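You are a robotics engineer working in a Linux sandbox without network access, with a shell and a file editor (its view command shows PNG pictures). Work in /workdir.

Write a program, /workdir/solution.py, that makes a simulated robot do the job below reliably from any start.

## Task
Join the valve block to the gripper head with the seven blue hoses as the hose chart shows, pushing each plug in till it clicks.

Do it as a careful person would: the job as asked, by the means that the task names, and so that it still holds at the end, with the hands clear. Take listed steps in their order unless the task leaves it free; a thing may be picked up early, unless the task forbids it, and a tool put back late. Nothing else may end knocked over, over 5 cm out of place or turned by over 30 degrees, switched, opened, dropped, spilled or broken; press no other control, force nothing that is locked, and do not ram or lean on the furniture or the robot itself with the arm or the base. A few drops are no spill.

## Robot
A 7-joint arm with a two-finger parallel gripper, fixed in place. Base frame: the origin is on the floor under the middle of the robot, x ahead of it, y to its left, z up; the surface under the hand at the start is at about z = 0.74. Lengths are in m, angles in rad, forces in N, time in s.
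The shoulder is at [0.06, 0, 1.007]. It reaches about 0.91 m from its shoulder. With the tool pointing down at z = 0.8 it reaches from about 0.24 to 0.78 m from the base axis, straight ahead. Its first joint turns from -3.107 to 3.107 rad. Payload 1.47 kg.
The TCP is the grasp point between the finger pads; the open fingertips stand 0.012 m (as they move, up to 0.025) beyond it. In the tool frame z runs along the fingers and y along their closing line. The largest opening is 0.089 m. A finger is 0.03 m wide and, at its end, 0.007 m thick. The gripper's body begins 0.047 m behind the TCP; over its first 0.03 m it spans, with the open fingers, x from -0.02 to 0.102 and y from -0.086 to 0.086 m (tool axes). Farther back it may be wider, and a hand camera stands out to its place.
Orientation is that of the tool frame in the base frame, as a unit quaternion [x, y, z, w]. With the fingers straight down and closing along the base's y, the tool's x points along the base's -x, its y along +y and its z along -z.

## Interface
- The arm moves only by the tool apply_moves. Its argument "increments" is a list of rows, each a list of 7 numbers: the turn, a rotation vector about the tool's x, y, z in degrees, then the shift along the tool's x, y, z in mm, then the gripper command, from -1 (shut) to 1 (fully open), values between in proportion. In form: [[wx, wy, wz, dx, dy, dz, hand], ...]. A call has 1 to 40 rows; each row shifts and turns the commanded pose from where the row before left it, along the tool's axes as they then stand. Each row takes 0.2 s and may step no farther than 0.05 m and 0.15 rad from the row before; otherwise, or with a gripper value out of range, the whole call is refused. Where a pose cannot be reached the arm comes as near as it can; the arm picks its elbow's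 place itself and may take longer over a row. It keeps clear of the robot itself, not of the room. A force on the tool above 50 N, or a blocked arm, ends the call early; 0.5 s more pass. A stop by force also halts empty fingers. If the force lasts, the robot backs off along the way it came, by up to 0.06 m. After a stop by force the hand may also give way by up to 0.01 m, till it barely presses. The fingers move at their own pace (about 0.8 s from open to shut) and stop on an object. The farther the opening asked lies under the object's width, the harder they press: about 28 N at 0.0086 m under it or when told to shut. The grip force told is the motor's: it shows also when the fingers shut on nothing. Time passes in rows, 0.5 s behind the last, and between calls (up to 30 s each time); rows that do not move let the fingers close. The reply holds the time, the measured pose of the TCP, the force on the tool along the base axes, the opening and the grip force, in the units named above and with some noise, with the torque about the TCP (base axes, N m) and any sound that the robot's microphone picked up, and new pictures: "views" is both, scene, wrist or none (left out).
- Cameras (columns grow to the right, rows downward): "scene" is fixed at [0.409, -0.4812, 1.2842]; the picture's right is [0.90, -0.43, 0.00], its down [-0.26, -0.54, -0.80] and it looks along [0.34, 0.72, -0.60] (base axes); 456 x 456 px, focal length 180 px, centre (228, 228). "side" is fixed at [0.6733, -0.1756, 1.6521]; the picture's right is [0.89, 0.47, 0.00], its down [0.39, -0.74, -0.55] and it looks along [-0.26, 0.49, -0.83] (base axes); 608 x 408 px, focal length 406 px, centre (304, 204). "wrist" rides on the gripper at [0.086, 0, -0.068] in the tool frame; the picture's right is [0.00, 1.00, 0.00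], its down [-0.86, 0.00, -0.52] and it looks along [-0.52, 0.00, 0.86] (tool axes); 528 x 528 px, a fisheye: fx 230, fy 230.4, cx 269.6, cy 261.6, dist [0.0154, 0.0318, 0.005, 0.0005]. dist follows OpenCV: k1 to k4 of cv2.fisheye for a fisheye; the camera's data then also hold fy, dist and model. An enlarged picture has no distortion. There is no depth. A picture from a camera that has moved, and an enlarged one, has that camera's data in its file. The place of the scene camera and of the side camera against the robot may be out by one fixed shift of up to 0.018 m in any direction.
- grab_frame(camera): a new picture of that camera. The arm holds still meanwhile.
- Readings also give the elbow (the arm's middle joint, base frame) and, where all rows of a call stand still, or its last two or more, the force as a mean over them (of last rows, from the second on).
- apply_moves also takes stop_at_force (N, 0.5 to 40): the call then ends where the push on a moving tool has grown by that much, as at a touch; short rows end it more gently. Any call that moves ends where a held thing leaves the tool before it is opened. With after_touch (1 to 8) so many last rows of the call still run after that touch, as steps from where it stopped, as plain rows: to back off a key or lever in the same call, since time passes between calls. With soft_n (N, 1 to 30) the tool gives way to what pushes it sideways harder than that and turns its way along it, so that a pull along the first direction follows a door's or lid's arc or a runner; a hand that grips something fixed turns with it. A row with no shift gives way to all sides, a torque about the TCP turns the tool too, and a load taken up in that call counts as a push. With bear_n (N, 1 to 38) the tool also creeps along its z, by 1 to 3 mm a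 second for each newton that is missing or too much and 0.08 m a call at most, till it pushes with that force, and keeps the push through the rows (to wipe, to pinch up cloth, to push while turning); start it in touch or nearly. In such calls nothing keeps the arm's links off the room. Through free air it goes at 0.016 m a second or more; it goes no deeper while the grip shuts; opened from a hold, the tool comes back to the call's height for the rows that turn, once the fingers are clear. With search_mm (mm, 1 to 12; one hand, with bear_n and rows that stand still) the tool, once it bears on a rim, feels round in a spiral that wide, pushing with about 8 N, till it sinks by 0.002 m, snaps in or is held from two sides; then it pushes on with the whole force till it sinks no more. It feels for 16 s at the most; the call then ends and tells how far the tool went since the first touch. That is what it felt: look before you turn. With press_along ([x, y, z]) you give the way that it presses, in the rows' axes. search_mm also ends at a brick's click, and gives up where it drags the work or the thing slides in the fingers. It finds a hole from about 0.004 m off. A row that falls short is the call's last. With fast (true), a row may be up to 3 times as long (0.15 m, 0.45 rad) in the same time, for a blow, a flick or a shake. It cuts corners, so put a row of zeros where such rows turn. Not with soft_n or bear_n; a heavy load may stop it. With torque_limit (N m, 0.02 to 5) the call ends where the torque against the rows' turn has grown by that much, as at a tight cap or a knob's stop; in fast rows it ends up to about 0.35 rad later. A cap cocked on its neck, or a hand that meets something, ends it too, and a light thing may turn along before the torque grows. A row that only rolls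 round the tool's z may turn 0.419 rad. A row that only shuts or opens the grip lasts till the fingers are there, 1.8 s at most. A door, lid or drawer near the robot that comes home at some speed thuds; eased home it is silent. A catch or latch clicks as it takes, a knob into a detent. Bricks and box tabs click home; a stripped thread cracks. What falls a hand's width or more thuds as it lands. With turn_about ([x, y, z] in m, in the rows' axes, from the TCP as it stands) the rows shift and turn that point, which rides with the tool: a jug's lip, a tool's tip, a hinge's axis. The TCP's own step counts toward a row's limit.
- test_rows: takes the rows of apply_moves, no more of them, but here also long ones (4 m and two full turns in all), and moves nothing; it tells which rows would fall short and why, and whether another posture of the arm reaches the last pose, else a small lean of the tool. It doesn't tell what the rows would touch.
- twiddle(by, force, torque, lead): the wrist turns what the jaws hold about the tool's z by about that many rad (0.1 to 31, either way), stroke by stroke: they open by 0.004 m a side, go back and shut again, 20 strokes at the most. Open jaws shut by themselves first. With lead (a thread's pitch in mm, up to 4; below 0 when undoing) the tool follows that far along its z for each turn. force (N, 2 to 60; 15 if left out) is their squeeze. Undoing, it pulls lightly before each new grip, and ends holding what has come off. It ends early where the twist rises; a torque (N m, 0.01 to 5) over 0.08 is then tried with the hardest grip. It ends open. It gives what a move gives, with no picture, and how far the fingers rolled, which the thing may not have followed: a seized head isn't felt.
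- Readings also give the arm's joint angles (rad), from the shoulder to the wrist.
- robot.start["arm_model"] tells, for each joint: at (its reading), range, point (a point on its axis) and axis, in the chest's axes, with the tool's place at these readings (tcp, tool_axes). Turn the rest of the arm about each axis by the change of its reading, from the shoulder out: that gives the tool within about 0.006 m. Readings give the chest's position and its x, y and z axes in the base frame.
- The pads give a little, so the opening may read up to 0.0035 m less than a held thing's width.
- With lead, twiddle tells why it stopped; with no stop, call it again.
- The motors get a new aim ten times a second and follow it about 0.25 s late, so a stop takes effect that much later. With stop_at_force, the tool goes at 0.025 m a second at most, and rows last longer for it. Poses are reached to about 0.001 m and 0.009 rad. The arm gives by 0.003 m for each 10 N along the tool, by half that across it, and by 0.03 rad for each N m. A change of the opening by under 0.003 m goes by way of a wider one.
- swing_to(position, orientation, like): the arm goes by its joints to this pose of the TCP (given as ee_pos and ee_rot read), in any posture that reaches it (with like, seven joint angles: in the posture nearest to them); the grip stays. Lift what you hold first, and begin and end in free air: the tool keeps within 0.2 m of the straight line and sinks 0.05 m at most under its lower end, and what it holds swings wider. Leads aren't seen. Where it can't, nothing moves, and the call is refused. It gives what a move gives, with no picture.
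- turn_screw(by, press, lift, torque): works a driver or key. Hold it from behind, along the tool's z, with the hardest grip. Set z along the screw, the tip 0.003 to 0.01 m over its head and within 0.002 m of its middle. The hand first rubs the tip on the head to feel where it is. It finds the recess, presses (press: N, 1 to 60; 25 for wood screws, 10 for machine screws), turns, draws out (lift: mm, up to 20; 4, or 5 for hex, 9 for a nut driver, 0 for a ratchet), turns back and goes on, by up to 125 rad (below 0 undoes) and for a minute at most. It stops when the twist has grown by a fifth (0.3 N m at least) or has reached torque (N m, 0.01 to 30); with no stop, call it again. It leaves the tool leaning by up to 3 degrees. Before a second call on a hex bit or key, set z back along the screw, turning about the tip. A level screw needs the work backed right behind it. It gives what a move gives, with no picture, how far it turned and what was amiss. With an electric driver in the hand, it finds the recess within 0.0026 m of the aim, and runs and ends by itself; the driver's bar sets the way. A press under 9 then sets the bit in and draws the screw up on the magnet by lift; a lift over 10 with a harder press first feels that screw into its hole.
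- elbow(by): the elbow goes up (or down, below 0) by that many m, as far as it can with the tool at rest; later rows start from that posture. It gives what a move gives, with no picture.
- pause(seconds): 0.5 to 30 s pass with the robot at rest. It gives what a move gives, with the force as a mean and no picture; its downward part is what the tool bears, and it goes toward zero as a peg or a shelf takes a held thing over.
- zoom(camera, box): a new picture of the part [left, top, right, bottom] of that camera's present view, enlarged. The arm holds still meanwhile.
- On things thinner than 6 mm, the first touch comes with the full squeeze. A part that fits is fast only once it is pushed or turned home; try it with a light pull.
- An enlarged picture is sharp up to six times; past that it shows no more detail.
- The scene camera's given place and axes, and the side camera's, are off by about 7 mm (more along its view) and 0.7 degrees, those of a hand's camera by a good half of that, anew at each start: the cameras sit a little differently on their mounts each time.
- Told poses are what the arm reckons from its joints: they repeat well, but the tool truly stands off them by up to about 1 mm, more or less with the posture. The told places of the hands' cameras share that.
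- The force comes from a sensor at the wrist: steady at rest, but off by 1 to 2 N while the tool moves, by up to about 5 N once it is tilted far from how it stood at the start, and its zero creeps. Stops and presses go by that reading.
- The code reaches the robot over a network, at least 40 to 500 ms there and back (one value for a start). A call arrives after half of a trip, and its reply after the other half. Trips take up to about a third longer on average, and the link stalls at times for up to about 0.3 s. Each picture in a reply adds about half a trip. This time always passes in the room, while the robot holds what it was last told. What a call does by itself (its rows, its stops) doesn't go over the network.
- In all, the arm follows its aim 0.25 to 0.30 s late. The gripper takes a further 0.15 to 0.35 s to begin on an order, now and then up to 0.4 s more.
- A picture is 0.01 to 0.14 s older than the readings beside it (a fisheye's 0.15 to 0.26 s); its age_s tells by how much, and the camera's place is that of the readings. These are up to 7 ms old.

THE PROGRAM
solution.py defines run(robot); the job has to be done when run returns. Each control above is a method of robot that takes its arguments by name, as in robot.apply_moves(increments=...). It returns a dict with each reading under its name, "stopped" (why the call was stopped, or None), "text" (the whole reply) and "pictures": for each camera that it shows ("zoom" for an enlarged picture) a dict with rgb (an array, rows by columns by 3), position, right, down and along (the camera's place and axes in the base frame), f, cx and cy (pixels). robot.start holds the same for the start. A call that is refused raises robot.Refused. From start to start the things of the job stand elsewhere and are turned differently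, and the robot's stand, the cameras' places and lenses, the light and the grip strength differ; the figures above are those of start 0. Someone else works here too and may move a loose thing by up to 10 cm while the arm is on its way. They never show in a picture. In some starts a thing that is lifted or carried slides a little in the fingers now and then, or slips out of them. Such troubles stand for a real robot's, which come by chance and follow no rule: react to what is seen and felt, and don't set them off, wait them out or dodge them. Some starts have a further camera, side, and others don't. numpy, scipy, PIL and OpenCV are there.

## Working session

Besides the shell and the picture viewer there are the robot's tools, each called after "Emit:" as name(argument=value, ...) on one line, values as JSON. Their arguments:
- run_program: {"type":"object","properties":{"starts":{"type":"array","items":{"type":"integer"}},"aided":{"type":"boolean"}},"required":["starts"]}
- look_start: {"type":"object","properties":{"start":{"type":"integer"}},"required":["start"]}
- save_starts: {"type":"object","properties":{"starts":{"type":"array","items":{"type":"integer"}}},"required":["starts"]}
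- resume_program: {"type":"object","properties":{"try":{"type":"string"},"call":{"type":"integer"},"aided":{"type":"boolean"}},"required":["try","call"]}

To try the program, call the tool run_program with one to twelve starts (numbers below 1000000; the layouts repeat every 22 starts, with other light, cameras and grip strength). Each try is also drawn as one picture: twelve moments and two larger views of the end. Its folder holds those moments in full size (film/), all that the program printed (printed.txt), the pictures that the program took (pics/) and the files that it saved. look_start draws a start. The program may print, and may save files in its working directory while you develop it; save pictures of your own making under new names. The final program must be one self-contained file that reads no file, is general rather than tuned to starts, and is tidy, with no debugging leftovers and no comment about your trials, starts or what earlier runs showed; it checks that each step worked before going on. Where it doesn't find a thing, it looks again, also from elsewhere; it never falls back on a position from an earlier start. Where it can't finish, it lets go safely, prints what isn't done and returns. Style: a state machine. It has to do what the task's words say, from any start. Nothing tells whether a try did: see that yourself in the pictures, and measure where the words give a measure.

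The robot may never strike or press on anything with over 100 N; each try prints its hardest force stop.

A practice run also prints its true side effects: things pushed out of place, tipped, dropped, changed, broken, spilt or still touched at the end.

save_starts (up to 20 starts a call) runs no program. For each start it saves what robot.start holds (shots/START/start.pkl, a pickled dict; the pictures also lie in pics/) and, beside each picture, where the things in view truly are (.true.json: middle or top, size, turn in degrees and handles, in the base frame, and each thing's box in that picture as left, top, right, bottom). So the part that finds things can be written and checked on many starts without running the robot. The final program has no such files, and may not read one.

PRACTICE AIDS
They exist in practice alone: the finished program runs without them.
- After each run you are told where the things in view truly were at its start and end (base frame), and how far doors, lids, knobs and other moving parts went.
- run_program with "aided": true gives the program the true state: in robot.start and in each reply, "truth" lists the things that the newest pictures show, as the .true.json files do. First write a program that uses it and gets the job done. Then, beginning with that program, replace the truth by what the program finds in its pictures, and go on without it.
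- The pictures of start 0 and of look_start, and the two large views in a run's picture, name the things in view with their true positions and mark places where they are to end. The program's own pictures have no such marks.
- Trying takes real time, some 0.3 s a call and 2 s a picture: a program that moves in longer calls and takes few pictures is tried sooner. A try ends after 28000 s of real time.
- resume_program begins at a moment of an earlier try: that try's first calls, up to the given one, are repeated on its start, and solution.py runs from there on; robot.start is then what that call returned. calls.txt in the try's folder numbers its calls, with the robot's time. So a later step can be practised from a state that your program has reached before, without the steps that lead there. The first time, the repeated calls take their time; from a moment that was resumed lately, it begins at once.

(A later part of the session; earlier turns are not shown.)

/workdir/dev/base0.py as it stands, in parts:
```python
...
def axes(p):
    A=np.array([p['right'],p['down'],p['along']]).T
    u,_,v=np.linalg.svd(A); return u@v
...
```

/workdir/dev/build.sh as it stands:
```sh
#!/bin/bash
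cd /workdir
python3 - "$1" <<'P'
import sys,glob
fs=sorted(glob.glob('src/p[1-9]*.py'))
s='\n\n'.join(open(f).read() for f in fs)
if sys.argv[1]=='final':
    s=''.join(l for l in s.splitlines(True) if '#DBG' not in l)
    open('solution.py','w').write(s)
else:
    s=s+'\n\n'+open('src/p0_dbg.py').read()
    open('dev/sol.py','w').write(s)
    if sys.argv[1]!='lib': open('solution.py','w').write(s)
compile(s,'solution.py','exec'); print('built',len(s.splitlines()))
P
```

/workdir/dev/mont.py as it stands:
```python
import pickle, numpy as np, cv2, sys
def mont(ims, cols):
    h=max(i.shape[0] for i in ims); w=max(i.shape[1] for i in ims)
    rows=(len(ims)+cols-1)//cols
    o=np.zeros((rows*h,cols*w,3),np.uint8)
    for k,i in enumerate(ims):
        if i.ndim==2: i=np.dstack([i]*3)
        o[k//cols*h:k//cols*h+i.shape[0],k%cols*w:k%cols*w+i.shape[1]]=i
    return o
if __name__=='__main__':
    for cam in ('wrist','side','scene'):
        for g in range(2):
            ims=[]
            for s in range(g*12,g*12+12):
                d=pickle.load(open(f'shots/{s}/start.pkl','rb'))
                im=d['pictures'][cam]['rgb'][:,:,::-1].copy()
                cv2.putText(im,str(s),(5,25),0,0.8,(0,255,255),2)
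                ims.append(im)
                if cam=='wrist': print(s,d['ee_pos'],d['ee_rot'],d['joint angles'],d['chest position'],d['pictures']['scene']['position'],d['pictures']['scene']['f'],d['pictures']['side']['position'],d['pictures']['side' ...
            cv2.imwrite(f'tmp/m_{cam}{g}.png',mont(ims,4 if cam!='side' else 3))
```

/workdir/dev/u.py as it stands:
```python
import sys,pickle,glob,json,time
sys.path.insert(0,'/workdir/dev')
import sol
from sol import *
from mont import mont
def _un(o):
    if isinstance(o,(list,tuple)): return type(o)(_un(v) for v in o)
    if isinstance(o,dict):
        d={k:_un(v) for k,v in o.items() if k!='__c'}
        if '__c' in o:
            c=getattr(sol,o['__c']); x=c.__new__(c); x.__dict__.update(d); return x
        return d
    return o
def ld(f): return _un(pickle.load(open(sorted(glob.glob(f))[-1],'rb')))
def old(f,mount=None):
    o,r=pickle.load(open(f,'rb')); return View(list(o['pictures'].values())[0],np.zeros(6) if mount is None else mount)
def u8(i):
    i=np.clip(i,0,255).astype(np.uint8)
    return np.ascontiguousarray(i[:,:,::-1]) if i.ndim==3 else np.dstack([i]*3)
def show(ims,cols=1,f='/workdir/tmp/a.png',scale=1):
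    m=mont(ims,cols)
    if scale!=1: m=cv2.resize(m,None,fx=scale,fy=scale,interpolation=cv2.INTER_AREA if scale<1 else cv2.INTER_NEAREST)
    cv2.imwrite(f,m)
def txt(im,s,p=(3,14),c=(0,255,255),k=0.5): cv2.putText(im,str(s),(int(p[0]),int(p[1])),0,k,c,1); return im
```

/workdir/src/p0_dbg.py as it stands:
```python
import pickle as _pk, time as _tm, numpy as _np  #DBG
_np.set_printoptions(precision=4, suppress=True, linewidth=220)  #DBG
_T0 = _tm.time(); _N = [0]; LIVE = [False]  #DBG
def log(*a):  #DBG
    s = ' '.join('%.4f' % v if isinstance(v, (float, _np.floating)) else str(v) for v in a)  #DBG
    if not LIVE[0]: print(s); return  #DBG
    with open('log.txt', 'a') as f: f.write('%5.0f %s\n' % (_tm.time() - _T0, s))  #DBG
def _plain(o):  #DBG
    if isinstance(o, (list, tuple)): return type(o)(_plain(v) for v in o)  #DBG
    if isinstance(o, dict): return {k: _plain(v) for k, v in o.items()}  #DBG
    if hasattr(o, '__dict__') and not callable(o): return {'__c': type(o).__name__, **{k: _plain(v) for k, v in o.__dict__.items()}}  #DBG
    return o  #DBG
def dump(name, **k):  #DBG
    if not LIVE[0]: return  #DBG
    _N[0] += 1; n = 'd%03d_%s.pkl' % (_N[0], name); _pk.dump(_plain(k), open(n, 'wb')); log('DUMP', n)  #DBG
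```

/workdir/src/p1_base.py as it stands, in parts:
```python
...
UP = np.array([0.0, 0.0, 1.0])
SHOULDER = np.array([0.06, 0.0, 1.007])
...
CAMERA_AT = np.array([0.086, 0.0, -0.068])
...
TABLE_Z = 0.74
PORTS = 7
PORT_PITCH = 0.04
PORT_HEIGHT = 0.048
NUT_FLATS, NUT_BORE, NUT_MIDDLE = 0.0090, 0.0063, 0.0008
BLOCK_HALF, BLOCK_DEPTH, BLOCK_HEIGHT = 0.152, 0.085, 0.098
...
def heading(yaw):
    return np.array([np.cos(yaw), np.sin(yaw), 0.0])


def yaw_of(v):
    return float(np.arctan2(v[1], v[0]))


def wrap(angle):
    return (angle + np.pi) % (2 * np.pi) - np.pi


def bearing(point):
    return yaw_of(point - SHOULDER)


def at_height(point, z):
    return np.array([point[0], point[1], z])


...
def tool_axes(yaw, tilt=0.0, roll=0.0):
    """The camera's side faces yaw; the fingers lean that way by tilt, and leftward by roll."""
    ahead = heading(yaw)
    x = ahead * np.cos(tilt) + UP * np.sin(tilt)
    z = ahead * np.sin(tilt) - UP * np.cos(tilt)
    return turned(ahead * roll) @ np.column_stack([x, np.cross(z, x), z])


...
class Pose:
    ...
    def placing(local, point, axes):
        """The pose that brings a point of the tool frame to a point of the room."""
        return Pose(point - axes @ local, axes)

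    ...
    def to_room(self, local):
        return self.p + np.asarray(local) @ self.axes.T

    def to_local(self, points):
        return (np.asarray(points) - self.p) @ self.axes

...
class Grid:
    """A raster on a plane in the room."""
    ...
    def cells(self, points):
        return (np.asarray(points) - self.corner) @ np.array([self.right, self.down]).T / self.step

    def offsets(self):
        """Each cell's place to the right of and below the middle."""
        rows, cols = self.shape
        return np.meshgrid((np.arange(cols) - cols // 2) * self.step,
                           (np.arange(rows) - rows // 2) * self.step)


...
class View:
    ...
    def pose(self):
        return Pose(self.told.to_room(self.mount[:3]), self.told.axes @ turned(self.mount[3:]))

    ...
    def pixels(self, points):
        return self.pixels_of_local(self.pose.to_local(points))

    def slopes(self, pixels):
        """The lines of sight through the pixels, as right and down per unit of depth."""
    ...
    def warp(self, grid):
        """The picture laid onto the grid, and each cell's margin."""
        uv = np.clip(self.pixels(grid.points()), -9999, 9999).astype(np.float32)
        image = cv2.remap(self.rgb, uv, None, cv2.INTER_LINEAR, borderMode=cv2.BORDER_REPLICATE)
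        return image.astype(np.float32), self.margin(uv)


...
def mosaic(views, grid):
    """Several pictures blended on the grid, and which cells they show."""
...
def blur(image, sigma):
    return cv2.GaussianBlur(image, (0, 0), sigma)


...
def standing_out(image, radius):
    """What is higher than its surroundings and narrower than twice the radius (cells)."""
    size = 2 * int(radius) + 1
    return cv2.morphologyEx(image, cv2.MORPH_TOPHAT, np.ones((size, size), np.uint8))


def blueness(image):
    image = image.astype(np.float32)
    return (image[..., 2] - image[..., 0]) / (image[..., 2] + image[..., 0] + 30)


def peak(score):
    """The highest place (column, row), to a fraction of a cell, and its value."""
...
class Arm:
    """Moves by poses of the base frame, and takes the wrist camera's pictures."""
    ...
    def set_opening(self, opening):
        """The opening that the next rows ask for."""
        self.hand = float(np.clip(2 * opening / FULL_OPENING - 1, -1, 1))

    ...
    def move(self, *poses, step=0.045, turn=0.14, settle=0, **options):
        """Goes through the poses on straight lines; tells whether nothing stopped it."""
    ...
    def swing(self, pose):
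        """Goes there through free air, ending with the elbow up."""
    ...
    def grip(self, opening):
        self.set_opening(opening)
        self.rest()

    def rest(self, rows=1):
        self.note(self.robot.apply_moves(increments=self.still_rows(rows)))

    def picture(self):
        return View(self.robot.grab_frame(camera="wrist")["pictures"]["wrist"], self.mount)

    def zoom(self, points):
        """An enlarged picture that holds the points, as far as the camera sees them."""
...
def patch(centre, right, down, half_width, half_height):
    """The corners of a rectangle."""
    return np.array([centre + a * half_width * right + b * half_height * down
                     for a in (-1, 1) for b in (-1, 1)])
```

View /workdir/tmp/a.png

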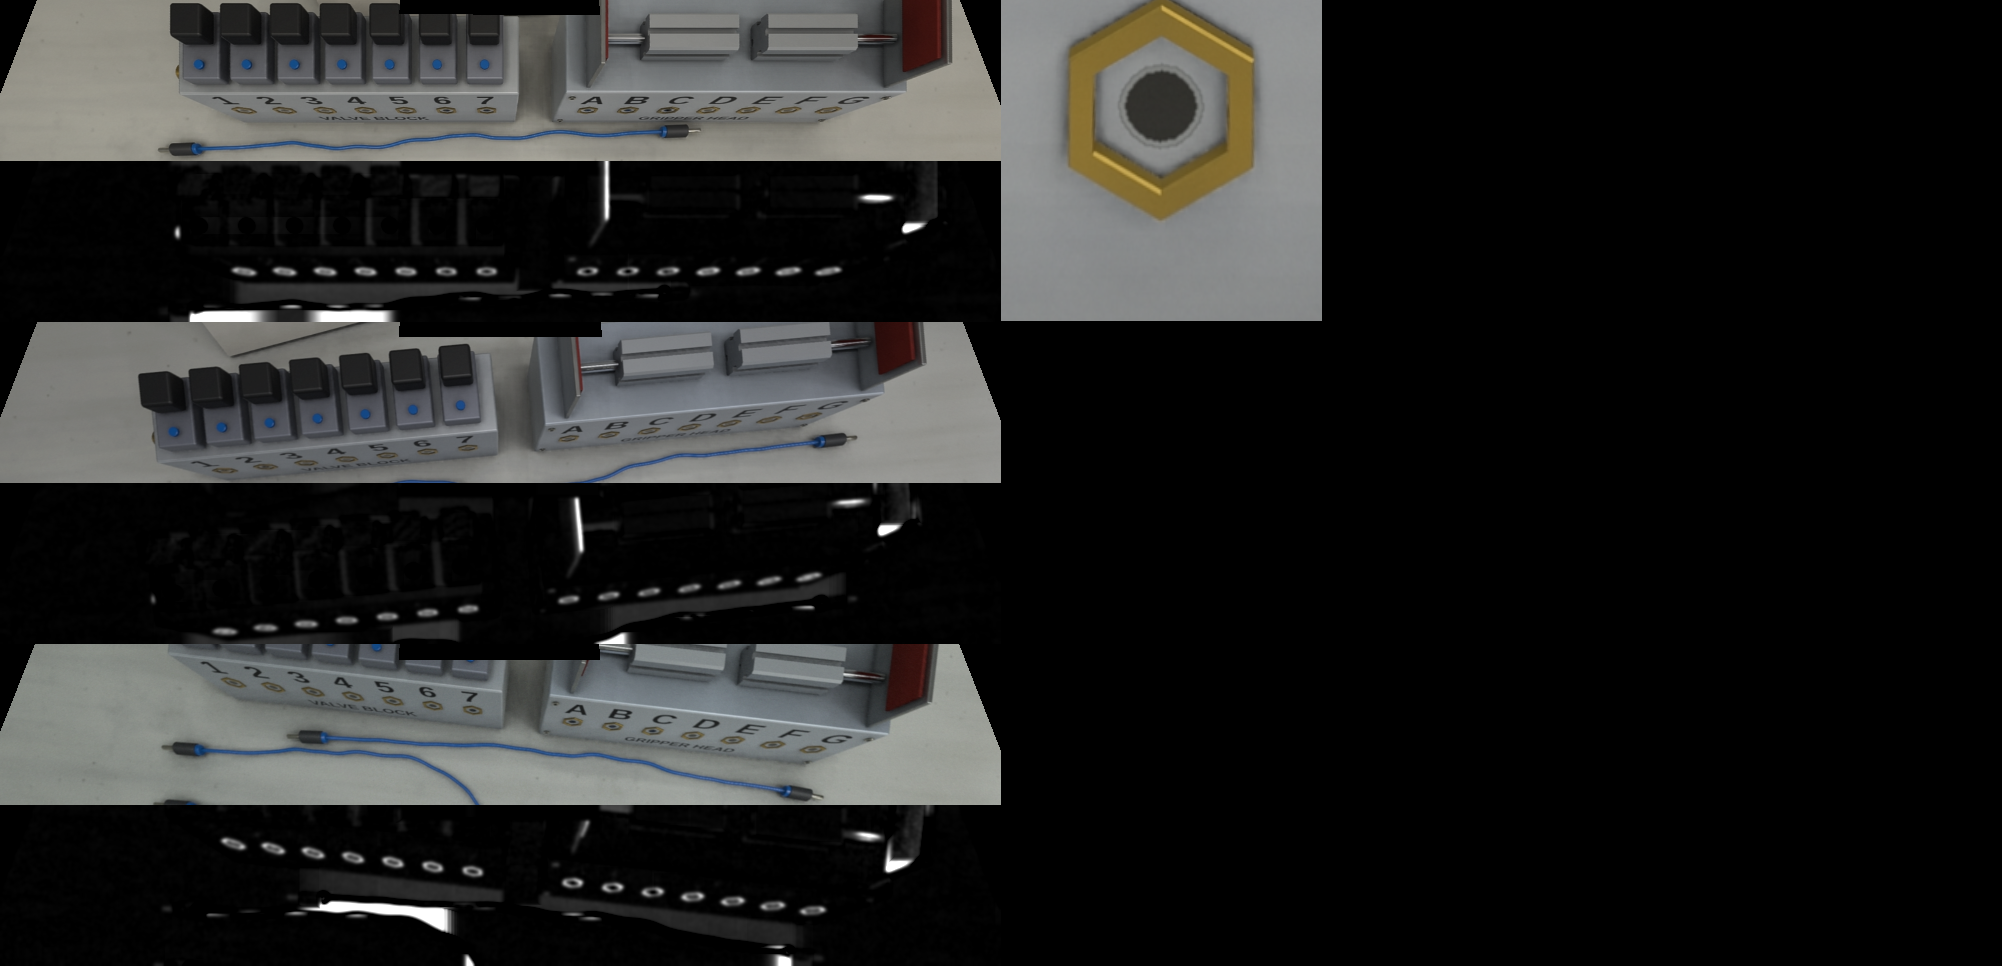

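```bash
cd /workdir; sed -i 's/0.0090, 0.0063, 0.0008/0.0091, 0.0066, 0.0008/' src/p1_base.py; cat > src/p2_blocks.py <<'E'
# --------------------------------------------------------------------------- the blocks

@dataclass
class Block:
    """The middle port's mouth, and the way in which the plugs go in."""
    centre: np.ndarray
    yaw: float

    @property
    def inward(self):
        return heading(self.yaw)

    @property
    def right(self):
        return heading(self.yaw - np.pi / 2)

    def ports(self):
        return self.centre + np.outer(np.arange(PORTS) - PORTS // 2, self.right) * PORT_PITCH

    def nuts(self):
        return self.ports() - NUT_MIDDLE * self.inward

    def spot(self, right, out, z):
        return at_height(self.centre + right * self.right - out * self.inward, z)

    def local(self, points):
        """To the right of the middle port, out from the face, and above the table."""
        origin = at_height(self.centre, TABLE_Z)
        return (np.asarray(points) - origin) @ np.column_stack([self.right, -self.inward, UP])


def find_hose_bundle(view):
    """The middle of the thin blue things at table height, and the way across them."""
    grid = Grid.around(np.array([0.3, 0.0, TABLE_Z]), heading(0), heading(np.pi / 2),
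                       1.3, 1.8, 0.002)
    image, margin = view.warp(grid)
    points = grid.points()
    lines = standing_out(blueness(image), 4)
    around = cv2.blur(image[..., 1], (15, 15))
    near = np.linalg.norm((points - SHOULDER)[..., :2], axis=-1) < 0.85
    found = (lines > 0.12) & (margin > 0) & near & (around > 70)
    if found.sum() < 400:
        return None
    middle = np.median(points[found], axis=0)
    smooth = blur(lines * found, 2)
    gx, gy = cv2.Sobel(smooth, -1, 1, 0), cv2.Sobel(smooth, -1, 0, 1)
    yaw = 0.5 * float(np.arctan2(2 * (gx * gy).sum(), (gx * gx - gy * gy).sum()))
    if heading(yaw) @ (middle - SHOULDER) < 0:
        yaw = wrap(yaw + np.pi)
    return Block(middle, yaw)


def brassiness(image):
    """How much more yellow than the rest; blue and red count for nothing."""
    yellow = (image[..., 1] - image[..., 2]) / (image[..., 1] + image[..., 2] + 30)
    return np.clip(yellow - np.median(yellow), -0.08, 0.3)


def find_port_rows(views, rough):
    """Rows of seven brass nuts, from left to right."""
    grid = Grid.around(rough.spot(0, -0.15, TABLE_Z + PORT_HEIGHT), rough.right, -rough.inward,
                       1.3, 0.5, 0.001)
    image, seen = mosaic(views, grid)
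    image[~seen] = np.median(image[seen], axis=0)
    brass = blur(standing_out(blur(brassiness(image), 1), 13), 3)[::2, ::2]
    size = brass.shape[::-1]
    best, best_turn = np.zeros_like(brass), np.zeros_like(brass)
    for turn in np.radians(np.arange(-30, 30.1, 1)):
        half_pitch = PORT_PITCH / (4 * grid.step) * np.array([np.cos(turn), np.sin(turn)])
        comb = np.array([cv2.warpAffine(brass, np.c_[np.eye(2), -k * half_pitch], size)
                         for k in range(-PORTS, PORTS + 1)])
        teeth = comb[1::2] - 0.5 * (comb[:-1:2] + comb[2::2])
        score = np.sort(teeth, axis=0)[:3].mean(axis=0)
        best_turn[score > best] = turn
        best = np.maximum(best, score)
    blocks = []
    for _ in range(2):
        place, score = peak(best)
        log('port row', place, score)  #DBG
        if score < 0.02:
            break
        col, row = np.round(place).astype(int)
        blocks.append(Block(grid.points(2 * place), rough.yaw - float(best_turn[row, col])))
        best[:, max(col - 130, 0):col + 130] = 0
    return sorted(blocks, key=lambda block: block.centre @ rough.right)


def nut_scores(view, grid):
    """How well a hexagonal brass ring fits at each cell of a grid on a block's face."""
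    x, y = Grid.around(grid.corner, grid.right, grid.down, 0.027, 0.029, grid.step).offsets()
    across = np.maximum(abs(x), 0.5 * abs(x) + 0.866 * abs(y))
    ring = np.clip(np.minimum(NUT_FLATS - across, across - NUT_BORE) / grid.step + 0.5, 0, 1)
    ring = blur(ring.astype(np.float32), 0.0005 / grid.step)
    image, margin = view.warp(grid)
    brass = brassiness(blur(image, 0.0003 / grid.step)).clip(0) * (margin > 0)
    rows, cols = ring.shape[0] // 2, ring.shape[1] // 2
    score = cv2.matchTemplate(np.pad(brass, ((rows, rows), (cols, cols))), ring,
                              cv2.TM_CCOEFF_NORMED)
    return score * cv2.erode((margin > 0).astype(np.uint8), np.ones((rows, cols), np.uint8),
                             iterations=2)


def find_nuts(view, block):
    """The pixel of each nut of the block that the view shows well, by port."""
    grid = Grid.around(block.nuts()[PORTS // 2], block.right, -UP, 0.32, 0.07, 0.00025)
    score = nut_scores(view, grid)
    reach = int(0.014 / grid.step)
    found = {}
    for port, (col, _) in enumerate(np.round(grid.cells(block.nuts())).astype(int)):
        place, fit = peak(score[:, col - reach:col + reach])
        if fit > 0.6:
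            found[port] = view.pixels(grid.points(place + [col - reach, 0]))
    return found


def calibrate(mount, blocks, sightings):
    """Fits the camera's mount and the blocks' places to sightings (view, block, nuts).
    Returns the typical miss in metres."""
    def apply(x):
        mount[:] = x[:6]
        for k, block in enumerate(blocks):
            block.centre = np.r_[x[7 + 3 * k:9 + 3 * k], x[6]]
            block.yaw = float(x[9 + 3 * k])

    def misses():
        rows = []
        for view, block, nuts in sightings:
            local = view.pose.to_local(block.nuts()[list(nuts)])
            sight = np.c_[view.slopes(list(nuts.values())), np.ones(len(nuts))]
            rows.append(np.cross(local, sight / np.linalg.norm(sight, axis=1, keepdims=True)))
        return np.concatenate(rows)

    def residuals(x):
        apply(x)
        return np.r_[misses().ravel() / 0.0008, x[:3] / 0.004, x[3:6] / 0.008,
                     (x[6] - TABLE_Z - PORT_HEIGHT) / 0.001]

    start = np.r_[mount, blocks[0].centre[2],
                  np.concatenate([[*block.centre[:2], block.yaw] for block in blocks])]
    apply(least_squares(residuals, start, loss="soft_l1", x_scale=0.001).x)
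    return float(np.median(np.linalg.norm(misses(), axis=1)))
E
cat > src/p9_job.py <<'E'
def camera_pose(eye, yaw, tilt):
    return Pose.placing(CAMERA_AT, eye, tool_axes(yaw, tilt))


def run(robot):
    LIVE[0] = True  #DBG
    arm = Arm(robot)
    rough = find_hose_bundle(arm.first_view)
    way = bearing(rough.centre) if rough else bearing(arm.pose.p)
    arm.swing(camera_pose(at_height(SHOULDER + 0.42 * heading(way), 1.22), way, np.radians(15)))
    arm.rest()
    v0 = arm.picture()
    rough = find_hose_bundle(v0)
    log('rough', rough)
    arm.move(camera_pose(rough.spot(0, 0.02, 1.22), rough.yaw, np.radians(20)), settle=1)
    views = [arm.zoom(patch(rough.spot(r, -0.15, 0.79), rough.right, rough.inward, 0.19, 0.15)) for r in (-0.34, 0, 0.34)]
    blocks = find_port_rows(views, rough)
    log('blocks', blocks)
    dump('rows', v0=v0, views=views, rough=rough, blocks=blocks)
    bench = Block((blocks[0].centre + blocks[1].centre) / 2, yaw_of(blocks[0].inward + blocks[1].inward))
    log('shoulder', bench.local(SHOULDER))
    sightings = []
    def sight(block):
        view = arm.zoom(patch(block.centre + 0.01 * UP, block.right, UP, 0.145, 0.035))
        nuts = find_nuts(view, block)
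        log('nuts', list(nuts), view.focal)
        if nuts: sightings.append((view, block, nuts))
    def eye_for(block, out, z):
        eye = block.spot(0, out, z)
        r = np.linalg.norm((eye - SHOULDER)[:2])
        return eye + max(0, 0.39 - r) * heading(bearing(eye))
    for block in blocks:
        arm.move(camera_pose(eye_for(block, 0.16, 0.99), block.yaw, np.radians(20)), settle=1)
        sight(block)
    arm.set_opening(0.014)
    for block, s in zip(blocks[::-1], (-1, 1)):
        eye = block.spot(0, 0.17, 1.0)
        yaw = block.yaw + s * np.radians(125)
        yaw = bearing(eye) + np.clip(yaw - bearing(eye), -2.5, 2.5)
        arm.swing(camera_pose(eye, yaw, np.radians(5)))
        arm.rest()
        sight(block)
    log('miss', calibrate(arm.mount, blocks, sightings), 'mount', arm.mount, blocks)
    dump('calib', sightings=sightings, blocks=blocks)
    bench = Block((blocks[0].centre + blocks[1].centre) / 2, yaw_of(blocks[0].inward + blocks[1].inward))
    arm.swing(camera_pose(bench.spot(0, 0.07, 1.25), bench.yaw, np.radians(50)))
    arm.rest()
    dump('chart', bench=bench, wide=arm.picture(), view=arm.zoom(patch(bench.spot(0, -0.25, 0.96), bench.right, UP, 0.3, 0.1)))
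    arm.swing(camera_pose(eye_for(bench, 0.2, 1.25), bench.yaw, np.radians(15)))
    arm.rest()
    wide = arm.picture()
    views = [arm.zoom(patch(bench.spot(r, o, 0.74), bench.right, bench.inward, w, 0.1)) for r, w in ((-0.39, 0.15), (-0.122, 0.128), (0.122, 0.128), (0.39, 0.15)) for o in (0.07, 0.26)]
    dump('over', bench=bench, blocks=blocks, wide=wide, views=views)
    arm.move(Pose(bench.spot(0, 0.15, 0.8), tool_axes(bench.yaw, np.radians(20))), settle=1)
    fs = []
    for w in (0.014, 0.028):
        arm.grip(w)
        fs.append((arm.width, arm.pose, arm.zoom(patch(arm.pose.to_room([0.01, 0, 0.02]), arm.pose.axes[:, 0], arm.pose.axes[:, 1], 0.02, 0.028))))
    dump('fingers', fs=fs)
E
dev/build.sh dev
```

```text
built 593
```

Emit:
run_program(starts=[18,21])

```text
start 18: the program ran to its end; ended at 46 s after 37 calls; force stops 0; side effects: none; picture: runs/008_start18/film.png
truly, at the start (base frame, m): blue air hose middle [0.32, -0.108, 0.743]; hose plug middle [0.314, 0.164, 0.747], turned 6.0 degrees; hose plug middle [0.31, -0.381, 0.747], turned 177.0 degrees; blue air hose middle [0.418, 0.129, 0.743]; hose plug middle [0.435, 0.402, 0.747], turned -3.0 degrees; hose plug middle [0.401, -0.144, 0.747], turned 177.0 degrees; blue air hose middle [0.382, -0.06, 0.744]; hose plug middle [0.383, 0.212, 0.747], turned 0.0 degrees; hose plug middle [0.37, -0.332, 0.747], turned 179.0 degrees; blue air hose middle [0.35, 0.025, 0.743]; hose plug middle [0.311, 0.293, 0.747], turned 16.0 degrees; hose plug middle [0.407, -0.239, 0.747], turned -168.0 degrees; blue air hose middle [0.452, -0.077, 0.743]; hose plug middle [0.46, 0.196, 0.747], turned -2.0 degrees; hose plug middle [0.445, -0.351, 0.747], turned 178.0 degrees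; blue air hose middle [0.555, 0.088, 0.743]
truly, at the end (base frame, m): blue air hose middle [0.32, -0.108, 0.743]; hose plug middle [0.314, 0.164, 0.747], turned 6.0 degrees; hose plug middle [0.31, -0.381, 0.747], turned 177.0 degrees; blue air hose middle [0.418, 0.129, 0.743]; hose plug middle [0.435, 0.402, 0.747], turned -3.0 degrees; hose plug middle [0.401, -0.144, 0.747], turned 177.0 degrees; blue air hose middle [0.382, -0.06, 0.744]; hose plug middle [0.383, 0.212, 0.747], turned 0.0 degrees; hose plug middle [0.37, -0.332, 0.747], turned 179.0 degrees; blue air hose middle [0.35, 0.025, 0.743]; hose plug middle [0.311, 0.293, 0.747], turned 16.0 degrees; hose plug middle [0.407, -0.239, 0.747], turned -168.0 degrees; blue air hose middle [0.452, -0.077, 0.743]; hose plug middle [0.46, 0.196, 0.747], turned -2.0 degrees; hose plug middle [0.445, -0.351, 0.747], turned 178.0 degrees; blue air hose middle [0.555, 0.088, 0.743]

start 21: the program ran to its end; ended at 55 s after 37 calls; force stops 0; side effects: none; picture: runs/008_start21/film.png
truly, at the start (base frame, m): blue air hose middle [0.465, 0.098, 0.743]; hose plug middle [0.663, 0.287, 0.747], turned -46.0 degrees; hose plug middle [0.266, -0.09, 0.747], turned 134.0 degrees; blue air hose middle [0.466, 0.04, 0.743]; hose plug middle [0.667, 0.225, 0.747], turned -48.0 degrees; hose plug middle [0.263, -0.144, 0.747], turned 132.0 degrees; blue air hose middle [0.438, -0.035, 0.743]; hose plug middle [0.632, 0.157, 0.747], turned -45.0 degrees; hose plug middle [0.243, -0.227, 0.747], turned 135.0 degrees; blue air hose middle [0.629, 0.027, 0.744]; hose plug middle [0.853, 0.181, 0.747], turned -54.0 degrees; hose plug middle [0.398, -0.119, 0.747], turned 123.0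 degrees; blue air hose middle [0.6, -0.018, 0.743]; hose plug middle [0.754, 0.208, 0.747], turned -36.0 degrees; hose plug middle [0.448, -0.245, 0.747], turned 147.0 degrees; blue air hose middle [0.556, -0.165, 0.743]
truly, at the end (base frame, m): blue air hose middle [0.465, 0.098, 0.743]; hose plug middle [0.663, 0.287, 0.747], turned -46.0 degrees; hose plug middle [0.266, -0.09, 0.747], turned 134.0 degrees; blue air hose middle [0.466, 0.04, 0.743]; hose plug middle [0.667, 0.225, 0.747], turned -48.0 degrees; hose plug middle [0.263, -0.144, 0.747], turned 132.0 degrees; blue air hose middle [0.438, -0.035, 0.743]; hose plug middle [0.632, 0.157, 0.747], turned -45.0 degrees; hose plug middle [0.243, -0.227, 0.747], turned 135.0 degrees; blue air hose middle [0.629, 0.027, 0.744]; hose plug middle [0.853, 0.181, 0.747], turned -54.0 degrees; hose plug middle [0.398, -0.119, 0.747], turned 123.0 degrees; blue air hose middle [0.6, -0.018, 0.743]; hose plug middle [0.754, 0.208, 0.747], turned -36.0 degrees; hose plug middle [0.448, -0.245, 0.747], turned 147.0 degrees; blue air hose middle [0.556, -0.165, 0.743]
```

```bash
cd /workdir; for s in 18 21; do grep -v "^ *[0-9]*    \." runs/008_start$s/log.txt | cut -c1-260; done; grep "^ *[0-9]*    \." runs/008_start21/log.txt | cut -c1-160; python3 - <<'E'
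import sys; sys.path.insert(0,'/workdir/dev')
from u import *
ims=[]
d=ld('runs/008_start21/*calib*')
for v,b,n in d['sightings']:
    im=u8(v.rgb)
    for p in n.values(): cv2.circle(im,tuple(int(round(x)) for x in p),2,(0,0,255),-1)
    ims.append(im)
d=ld('runs/008_start21/*chart*'); ims+=[u8(d['view'].rgb)]
d=ld('runs/008_start21/*fing*'); ims+=[u8(d['fs'][1][2].rgb)]
show(ims,3,scale=0.8)
E
```

```text
    3 rough Block(centre=array([0.454, 0.021, 0.74 ]), yaw=0.010793815366923809)
    9 port row [260.2731 137.9272] 0.0468
    9 port row [435.4367 139.9701] 0.0452
    9 blocks [Block(centre=array([0.5767, 0.1518, 0.788 ]), yaw=-0.0066594770178198814), Block(centre=array([ 0.5764, -0.1986,  0.788 ]), yaw=-0.0066594770178198814)]
    9 DUMP d001_rows.pkl
    9 shoulder [-0.0199  0.5167  0.267 ]
   12 nuts [0, 1, 2, 3, 4, 5, 6] [222.5 222.5]
   14 nuts [0, 1, 2, 3, 4, 5, 6] [224.9 224.9]
   19 nuts [0, 1, 2, 3, 4, 5, 6] [369.9 369.9]
   22 nuts [0, 1, 2, 3, 4, 5, 6] [370.3 370.3]
   23 miss 0.0001 mount [0.0002 0.002  0.0038 0.0016 0.0022 0.0067] [Block(centre=array([0.5748, 0.1442, 0.7882]), yaw=-0.005931220891270894), Block(centre=array([ 0.5743, -0.1957,  0.7882]), yaw=-0.007099547296069237)]
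   23 DUMP d002_calib.pkl
   26 DUMP d003_chart.pkl
   37 DUMP d004_over.pkl
   41 DUMP d005_fingers.pkl
    4 rough Block(centre=array([ 0.566, -0.03 ,  0.74 ]), yaw=-0.7788761258125305)
   10 port row [266.2941 148.3265] 0.0378
   10 port row [439.1269 149.1428] 0.0272
   10 blocks [Block(centre=array([ 0.722, -0.019,  0.788]), yaw=-0.7963294181972742), Block(centre=array([ 0.478 , -0.2639,  0.788 ]), yaw=-0.7788761258125305)]
   10 DUMP d001_rows.pkl
   10 shoulder [0.2829 0.4813 0.267 ]
   13 nuts [0, 1, 2, 3, 4, 5, 6] [220.9 220.9]
   15 nuts [0, 1, 2, 3, 4, 5, 6] [237.8 237.8]
   19 nuts [0, 1, 2, 3, 4, 5, 6] [369.2 369.2]
   23 nuts [0, 1, 2, 3, 4, 5, 6] [366.4 366.4]
   23 miss 0.0001 mount [-0.0016 -0.0018 -0.0021 -0.0019  0.0027 -0.0014] [Block(centre=array([ 0.7225, -0.0205,  0.788 ]), yaw=-0.7836468609974997), Block(centre=array([ 0.4821, -0.2611,  0.788 ]), yaw=-0.7823326382326753)]
   23 DUMP d002_calib.pkl
   29 DUMP d003_chart.pkl
   40 DUMP d004_over.pkl
   45 DUMP d005_fingers.pkl
    0    . 0.0000 [0.4613 0.0714 1.0706] F [0. 0. 0.] w 0.0888 [ 1.5 -0.6 -1.   2.  -0.5  1.5 -2.5]   
    2    . 4.0000 [ 0.4127 -0.0333  1.1318] F [-0.2  0.3  0. ] w 0.0888 [-0.1 -0.6 -0.   2.2  0.   1.3  0. ]   
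    2    . 5.2000 [ 0.4126 -0.0333  1.1319] F [-0.29  0.49 -0.01] w 0.0888 [-0.1 -0.6 -0.   2.2 -0.   1.3 -0. ]   
    5    . 8.1000 [0.5113 0.0248 1.1267] F [-0.1  0.3  0.4] w 0.0888 [-0.3 -0.3  0.4  1.9 -0.2  1.3  0.9]   
   12    . 14.7000 [0.5705 0.1361 0.896 ] F [0.1 0.4 0.5] w 0.0888 [-0.1  0.2  0.5  2.1 -0.6  0.8  1.6]   
   14    . 18.1000 [ 0.3679 -0.134   0.8964] F [-0.1  0.4  0.1] w 0.0888 [-0.3 -0.6 -0.   2.9 -0.3  0.5  0.6]   
   17    . 22.2000 [ 0.4354 -0.1288  0.9248] F [-0.1  0.   0.2] w 0.0888 [-0.7 -0.1  0.4  2.3  0.   1.1  2.6]   
   18    . 24.2000 [ 0.4352 -0.1289  0.9246] F [-0.09  0.01  0.17] w 0.0135 [-0.7 -0.1  0.4  2.3  0.   1.   2.6]   
   22    . 30.4000 [0.5884 0.0243 0.9249] F [-0.3  0.3  0.1] w 0.0135 [-0.   0.2  0.   1.9  0.1  1.  -1.4]   
   22    . 31.6000 [0.5882 0.0241 0.9249] F [-0.25  0.08  0.25] w 0.0135 [-0.   0.2  0.   1.9  0.1  1.  -1.4]   
   26    . 36.3000 [ 0.5507 -0.0892  1.1404] F [-0.1  0.1  0.2] w 0.0135 [-0.6 -0.4  0.5  2.2 -0.5  0.7  1. ]   
   26    . 37.5000 [ 0.5508 -0.0892  1.1405] F [-0.29  0.14  0.09] w 0.0135 [-0.6 -0.4  0.5  2.2 -0.5  0.7  1. ]   
   30    . 40.8000 [0.4135 0.0467 1.1618] F [-0.2  0.2  0.2] w 0.0135 [ 0.  -0.5  0.2  2.  -0.1  1.5  1. ]   
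   30    . 42.0000 [0.414  0.0463 1.1618] F [-0.04  0.1   0.18] w 0.0135 [ 0.  -0.5  0.2  2.  -0.1  1.5  1. ]   
   41    . 50.4000 [ 0.4949 -0.0322  0.7993] F [ 0.  -0.1  0.3] w 0.0135 [-0.2  0.1  0.1  2.5 -0.8  0.3  1.5]   
   42    . 51.5000 [ 0.4958 -0.0326  0.7992] F [-0.35 -0.19  0.3 ] w 0.0135 [-0.2  0.1  0.1  2.5 -0.8  0.3  1.5]   
   44    . 53.8000 [ 0.4958 -0.0326  0.7992] F [-0.35 -0.24  0.28] w 0.0277 [-0.2  0.1  0.1  2.5 -0.8  0.3  1.5]   
```

View /workdir/tmp/a.png

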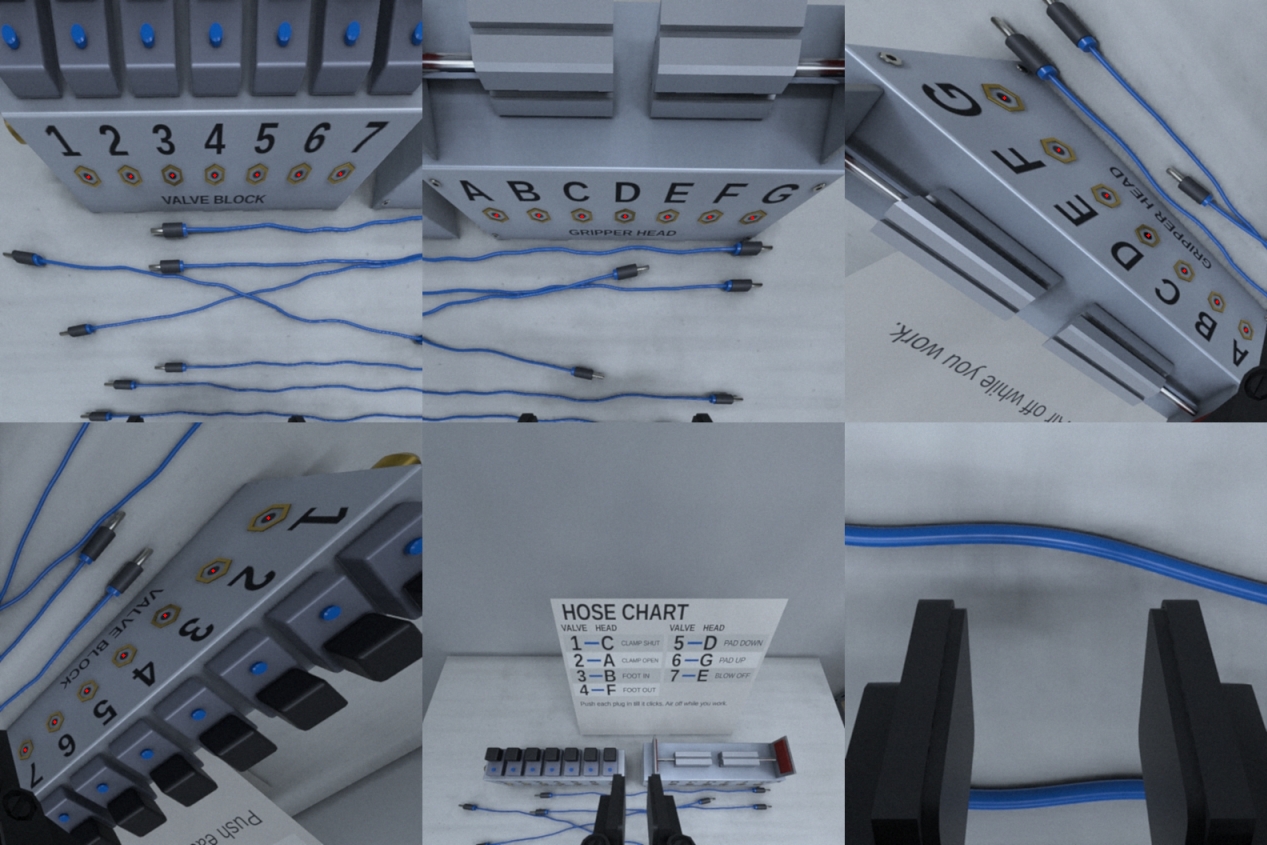

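```bash
cd /workdir
python3 - <<'E'
s=open('/workdir/src/p9_job.py').read()
s=s.replace('''        view = arm.zoom(patch(block.centre + 0.01 * UP, block.right, UP, 0.145, 0.035))
        nuts = find_nuts(view, block)
        log('nuts', list(nuts), view.focal)
        if nuts: sightings.append((view, block, nuts))
''','''      for side in (-0.065, 0.065):
        view = arm.zoom(patch(block.centre + 0.012 * UP + side * block.right, block.right, UP, 0.08, 0.032))
        nuts = find_nuts(view, block)
        log('nuts', list(nuts), view.focal)
        if nuts: sightings.append((view, block, nuts))
''')
s=s.replace("patch(bench.spot(0, -0.25, 0.96), bench.right, UP, 0.3, 0.1)","patch(bench.spot(0, -0.25, 0.95), bench.right, UP, 0.26, 0.05)")
open('/workdir/src/p9_job.py','w').write(s)
E
dev/build.sh dev
```

```text
built 594
```

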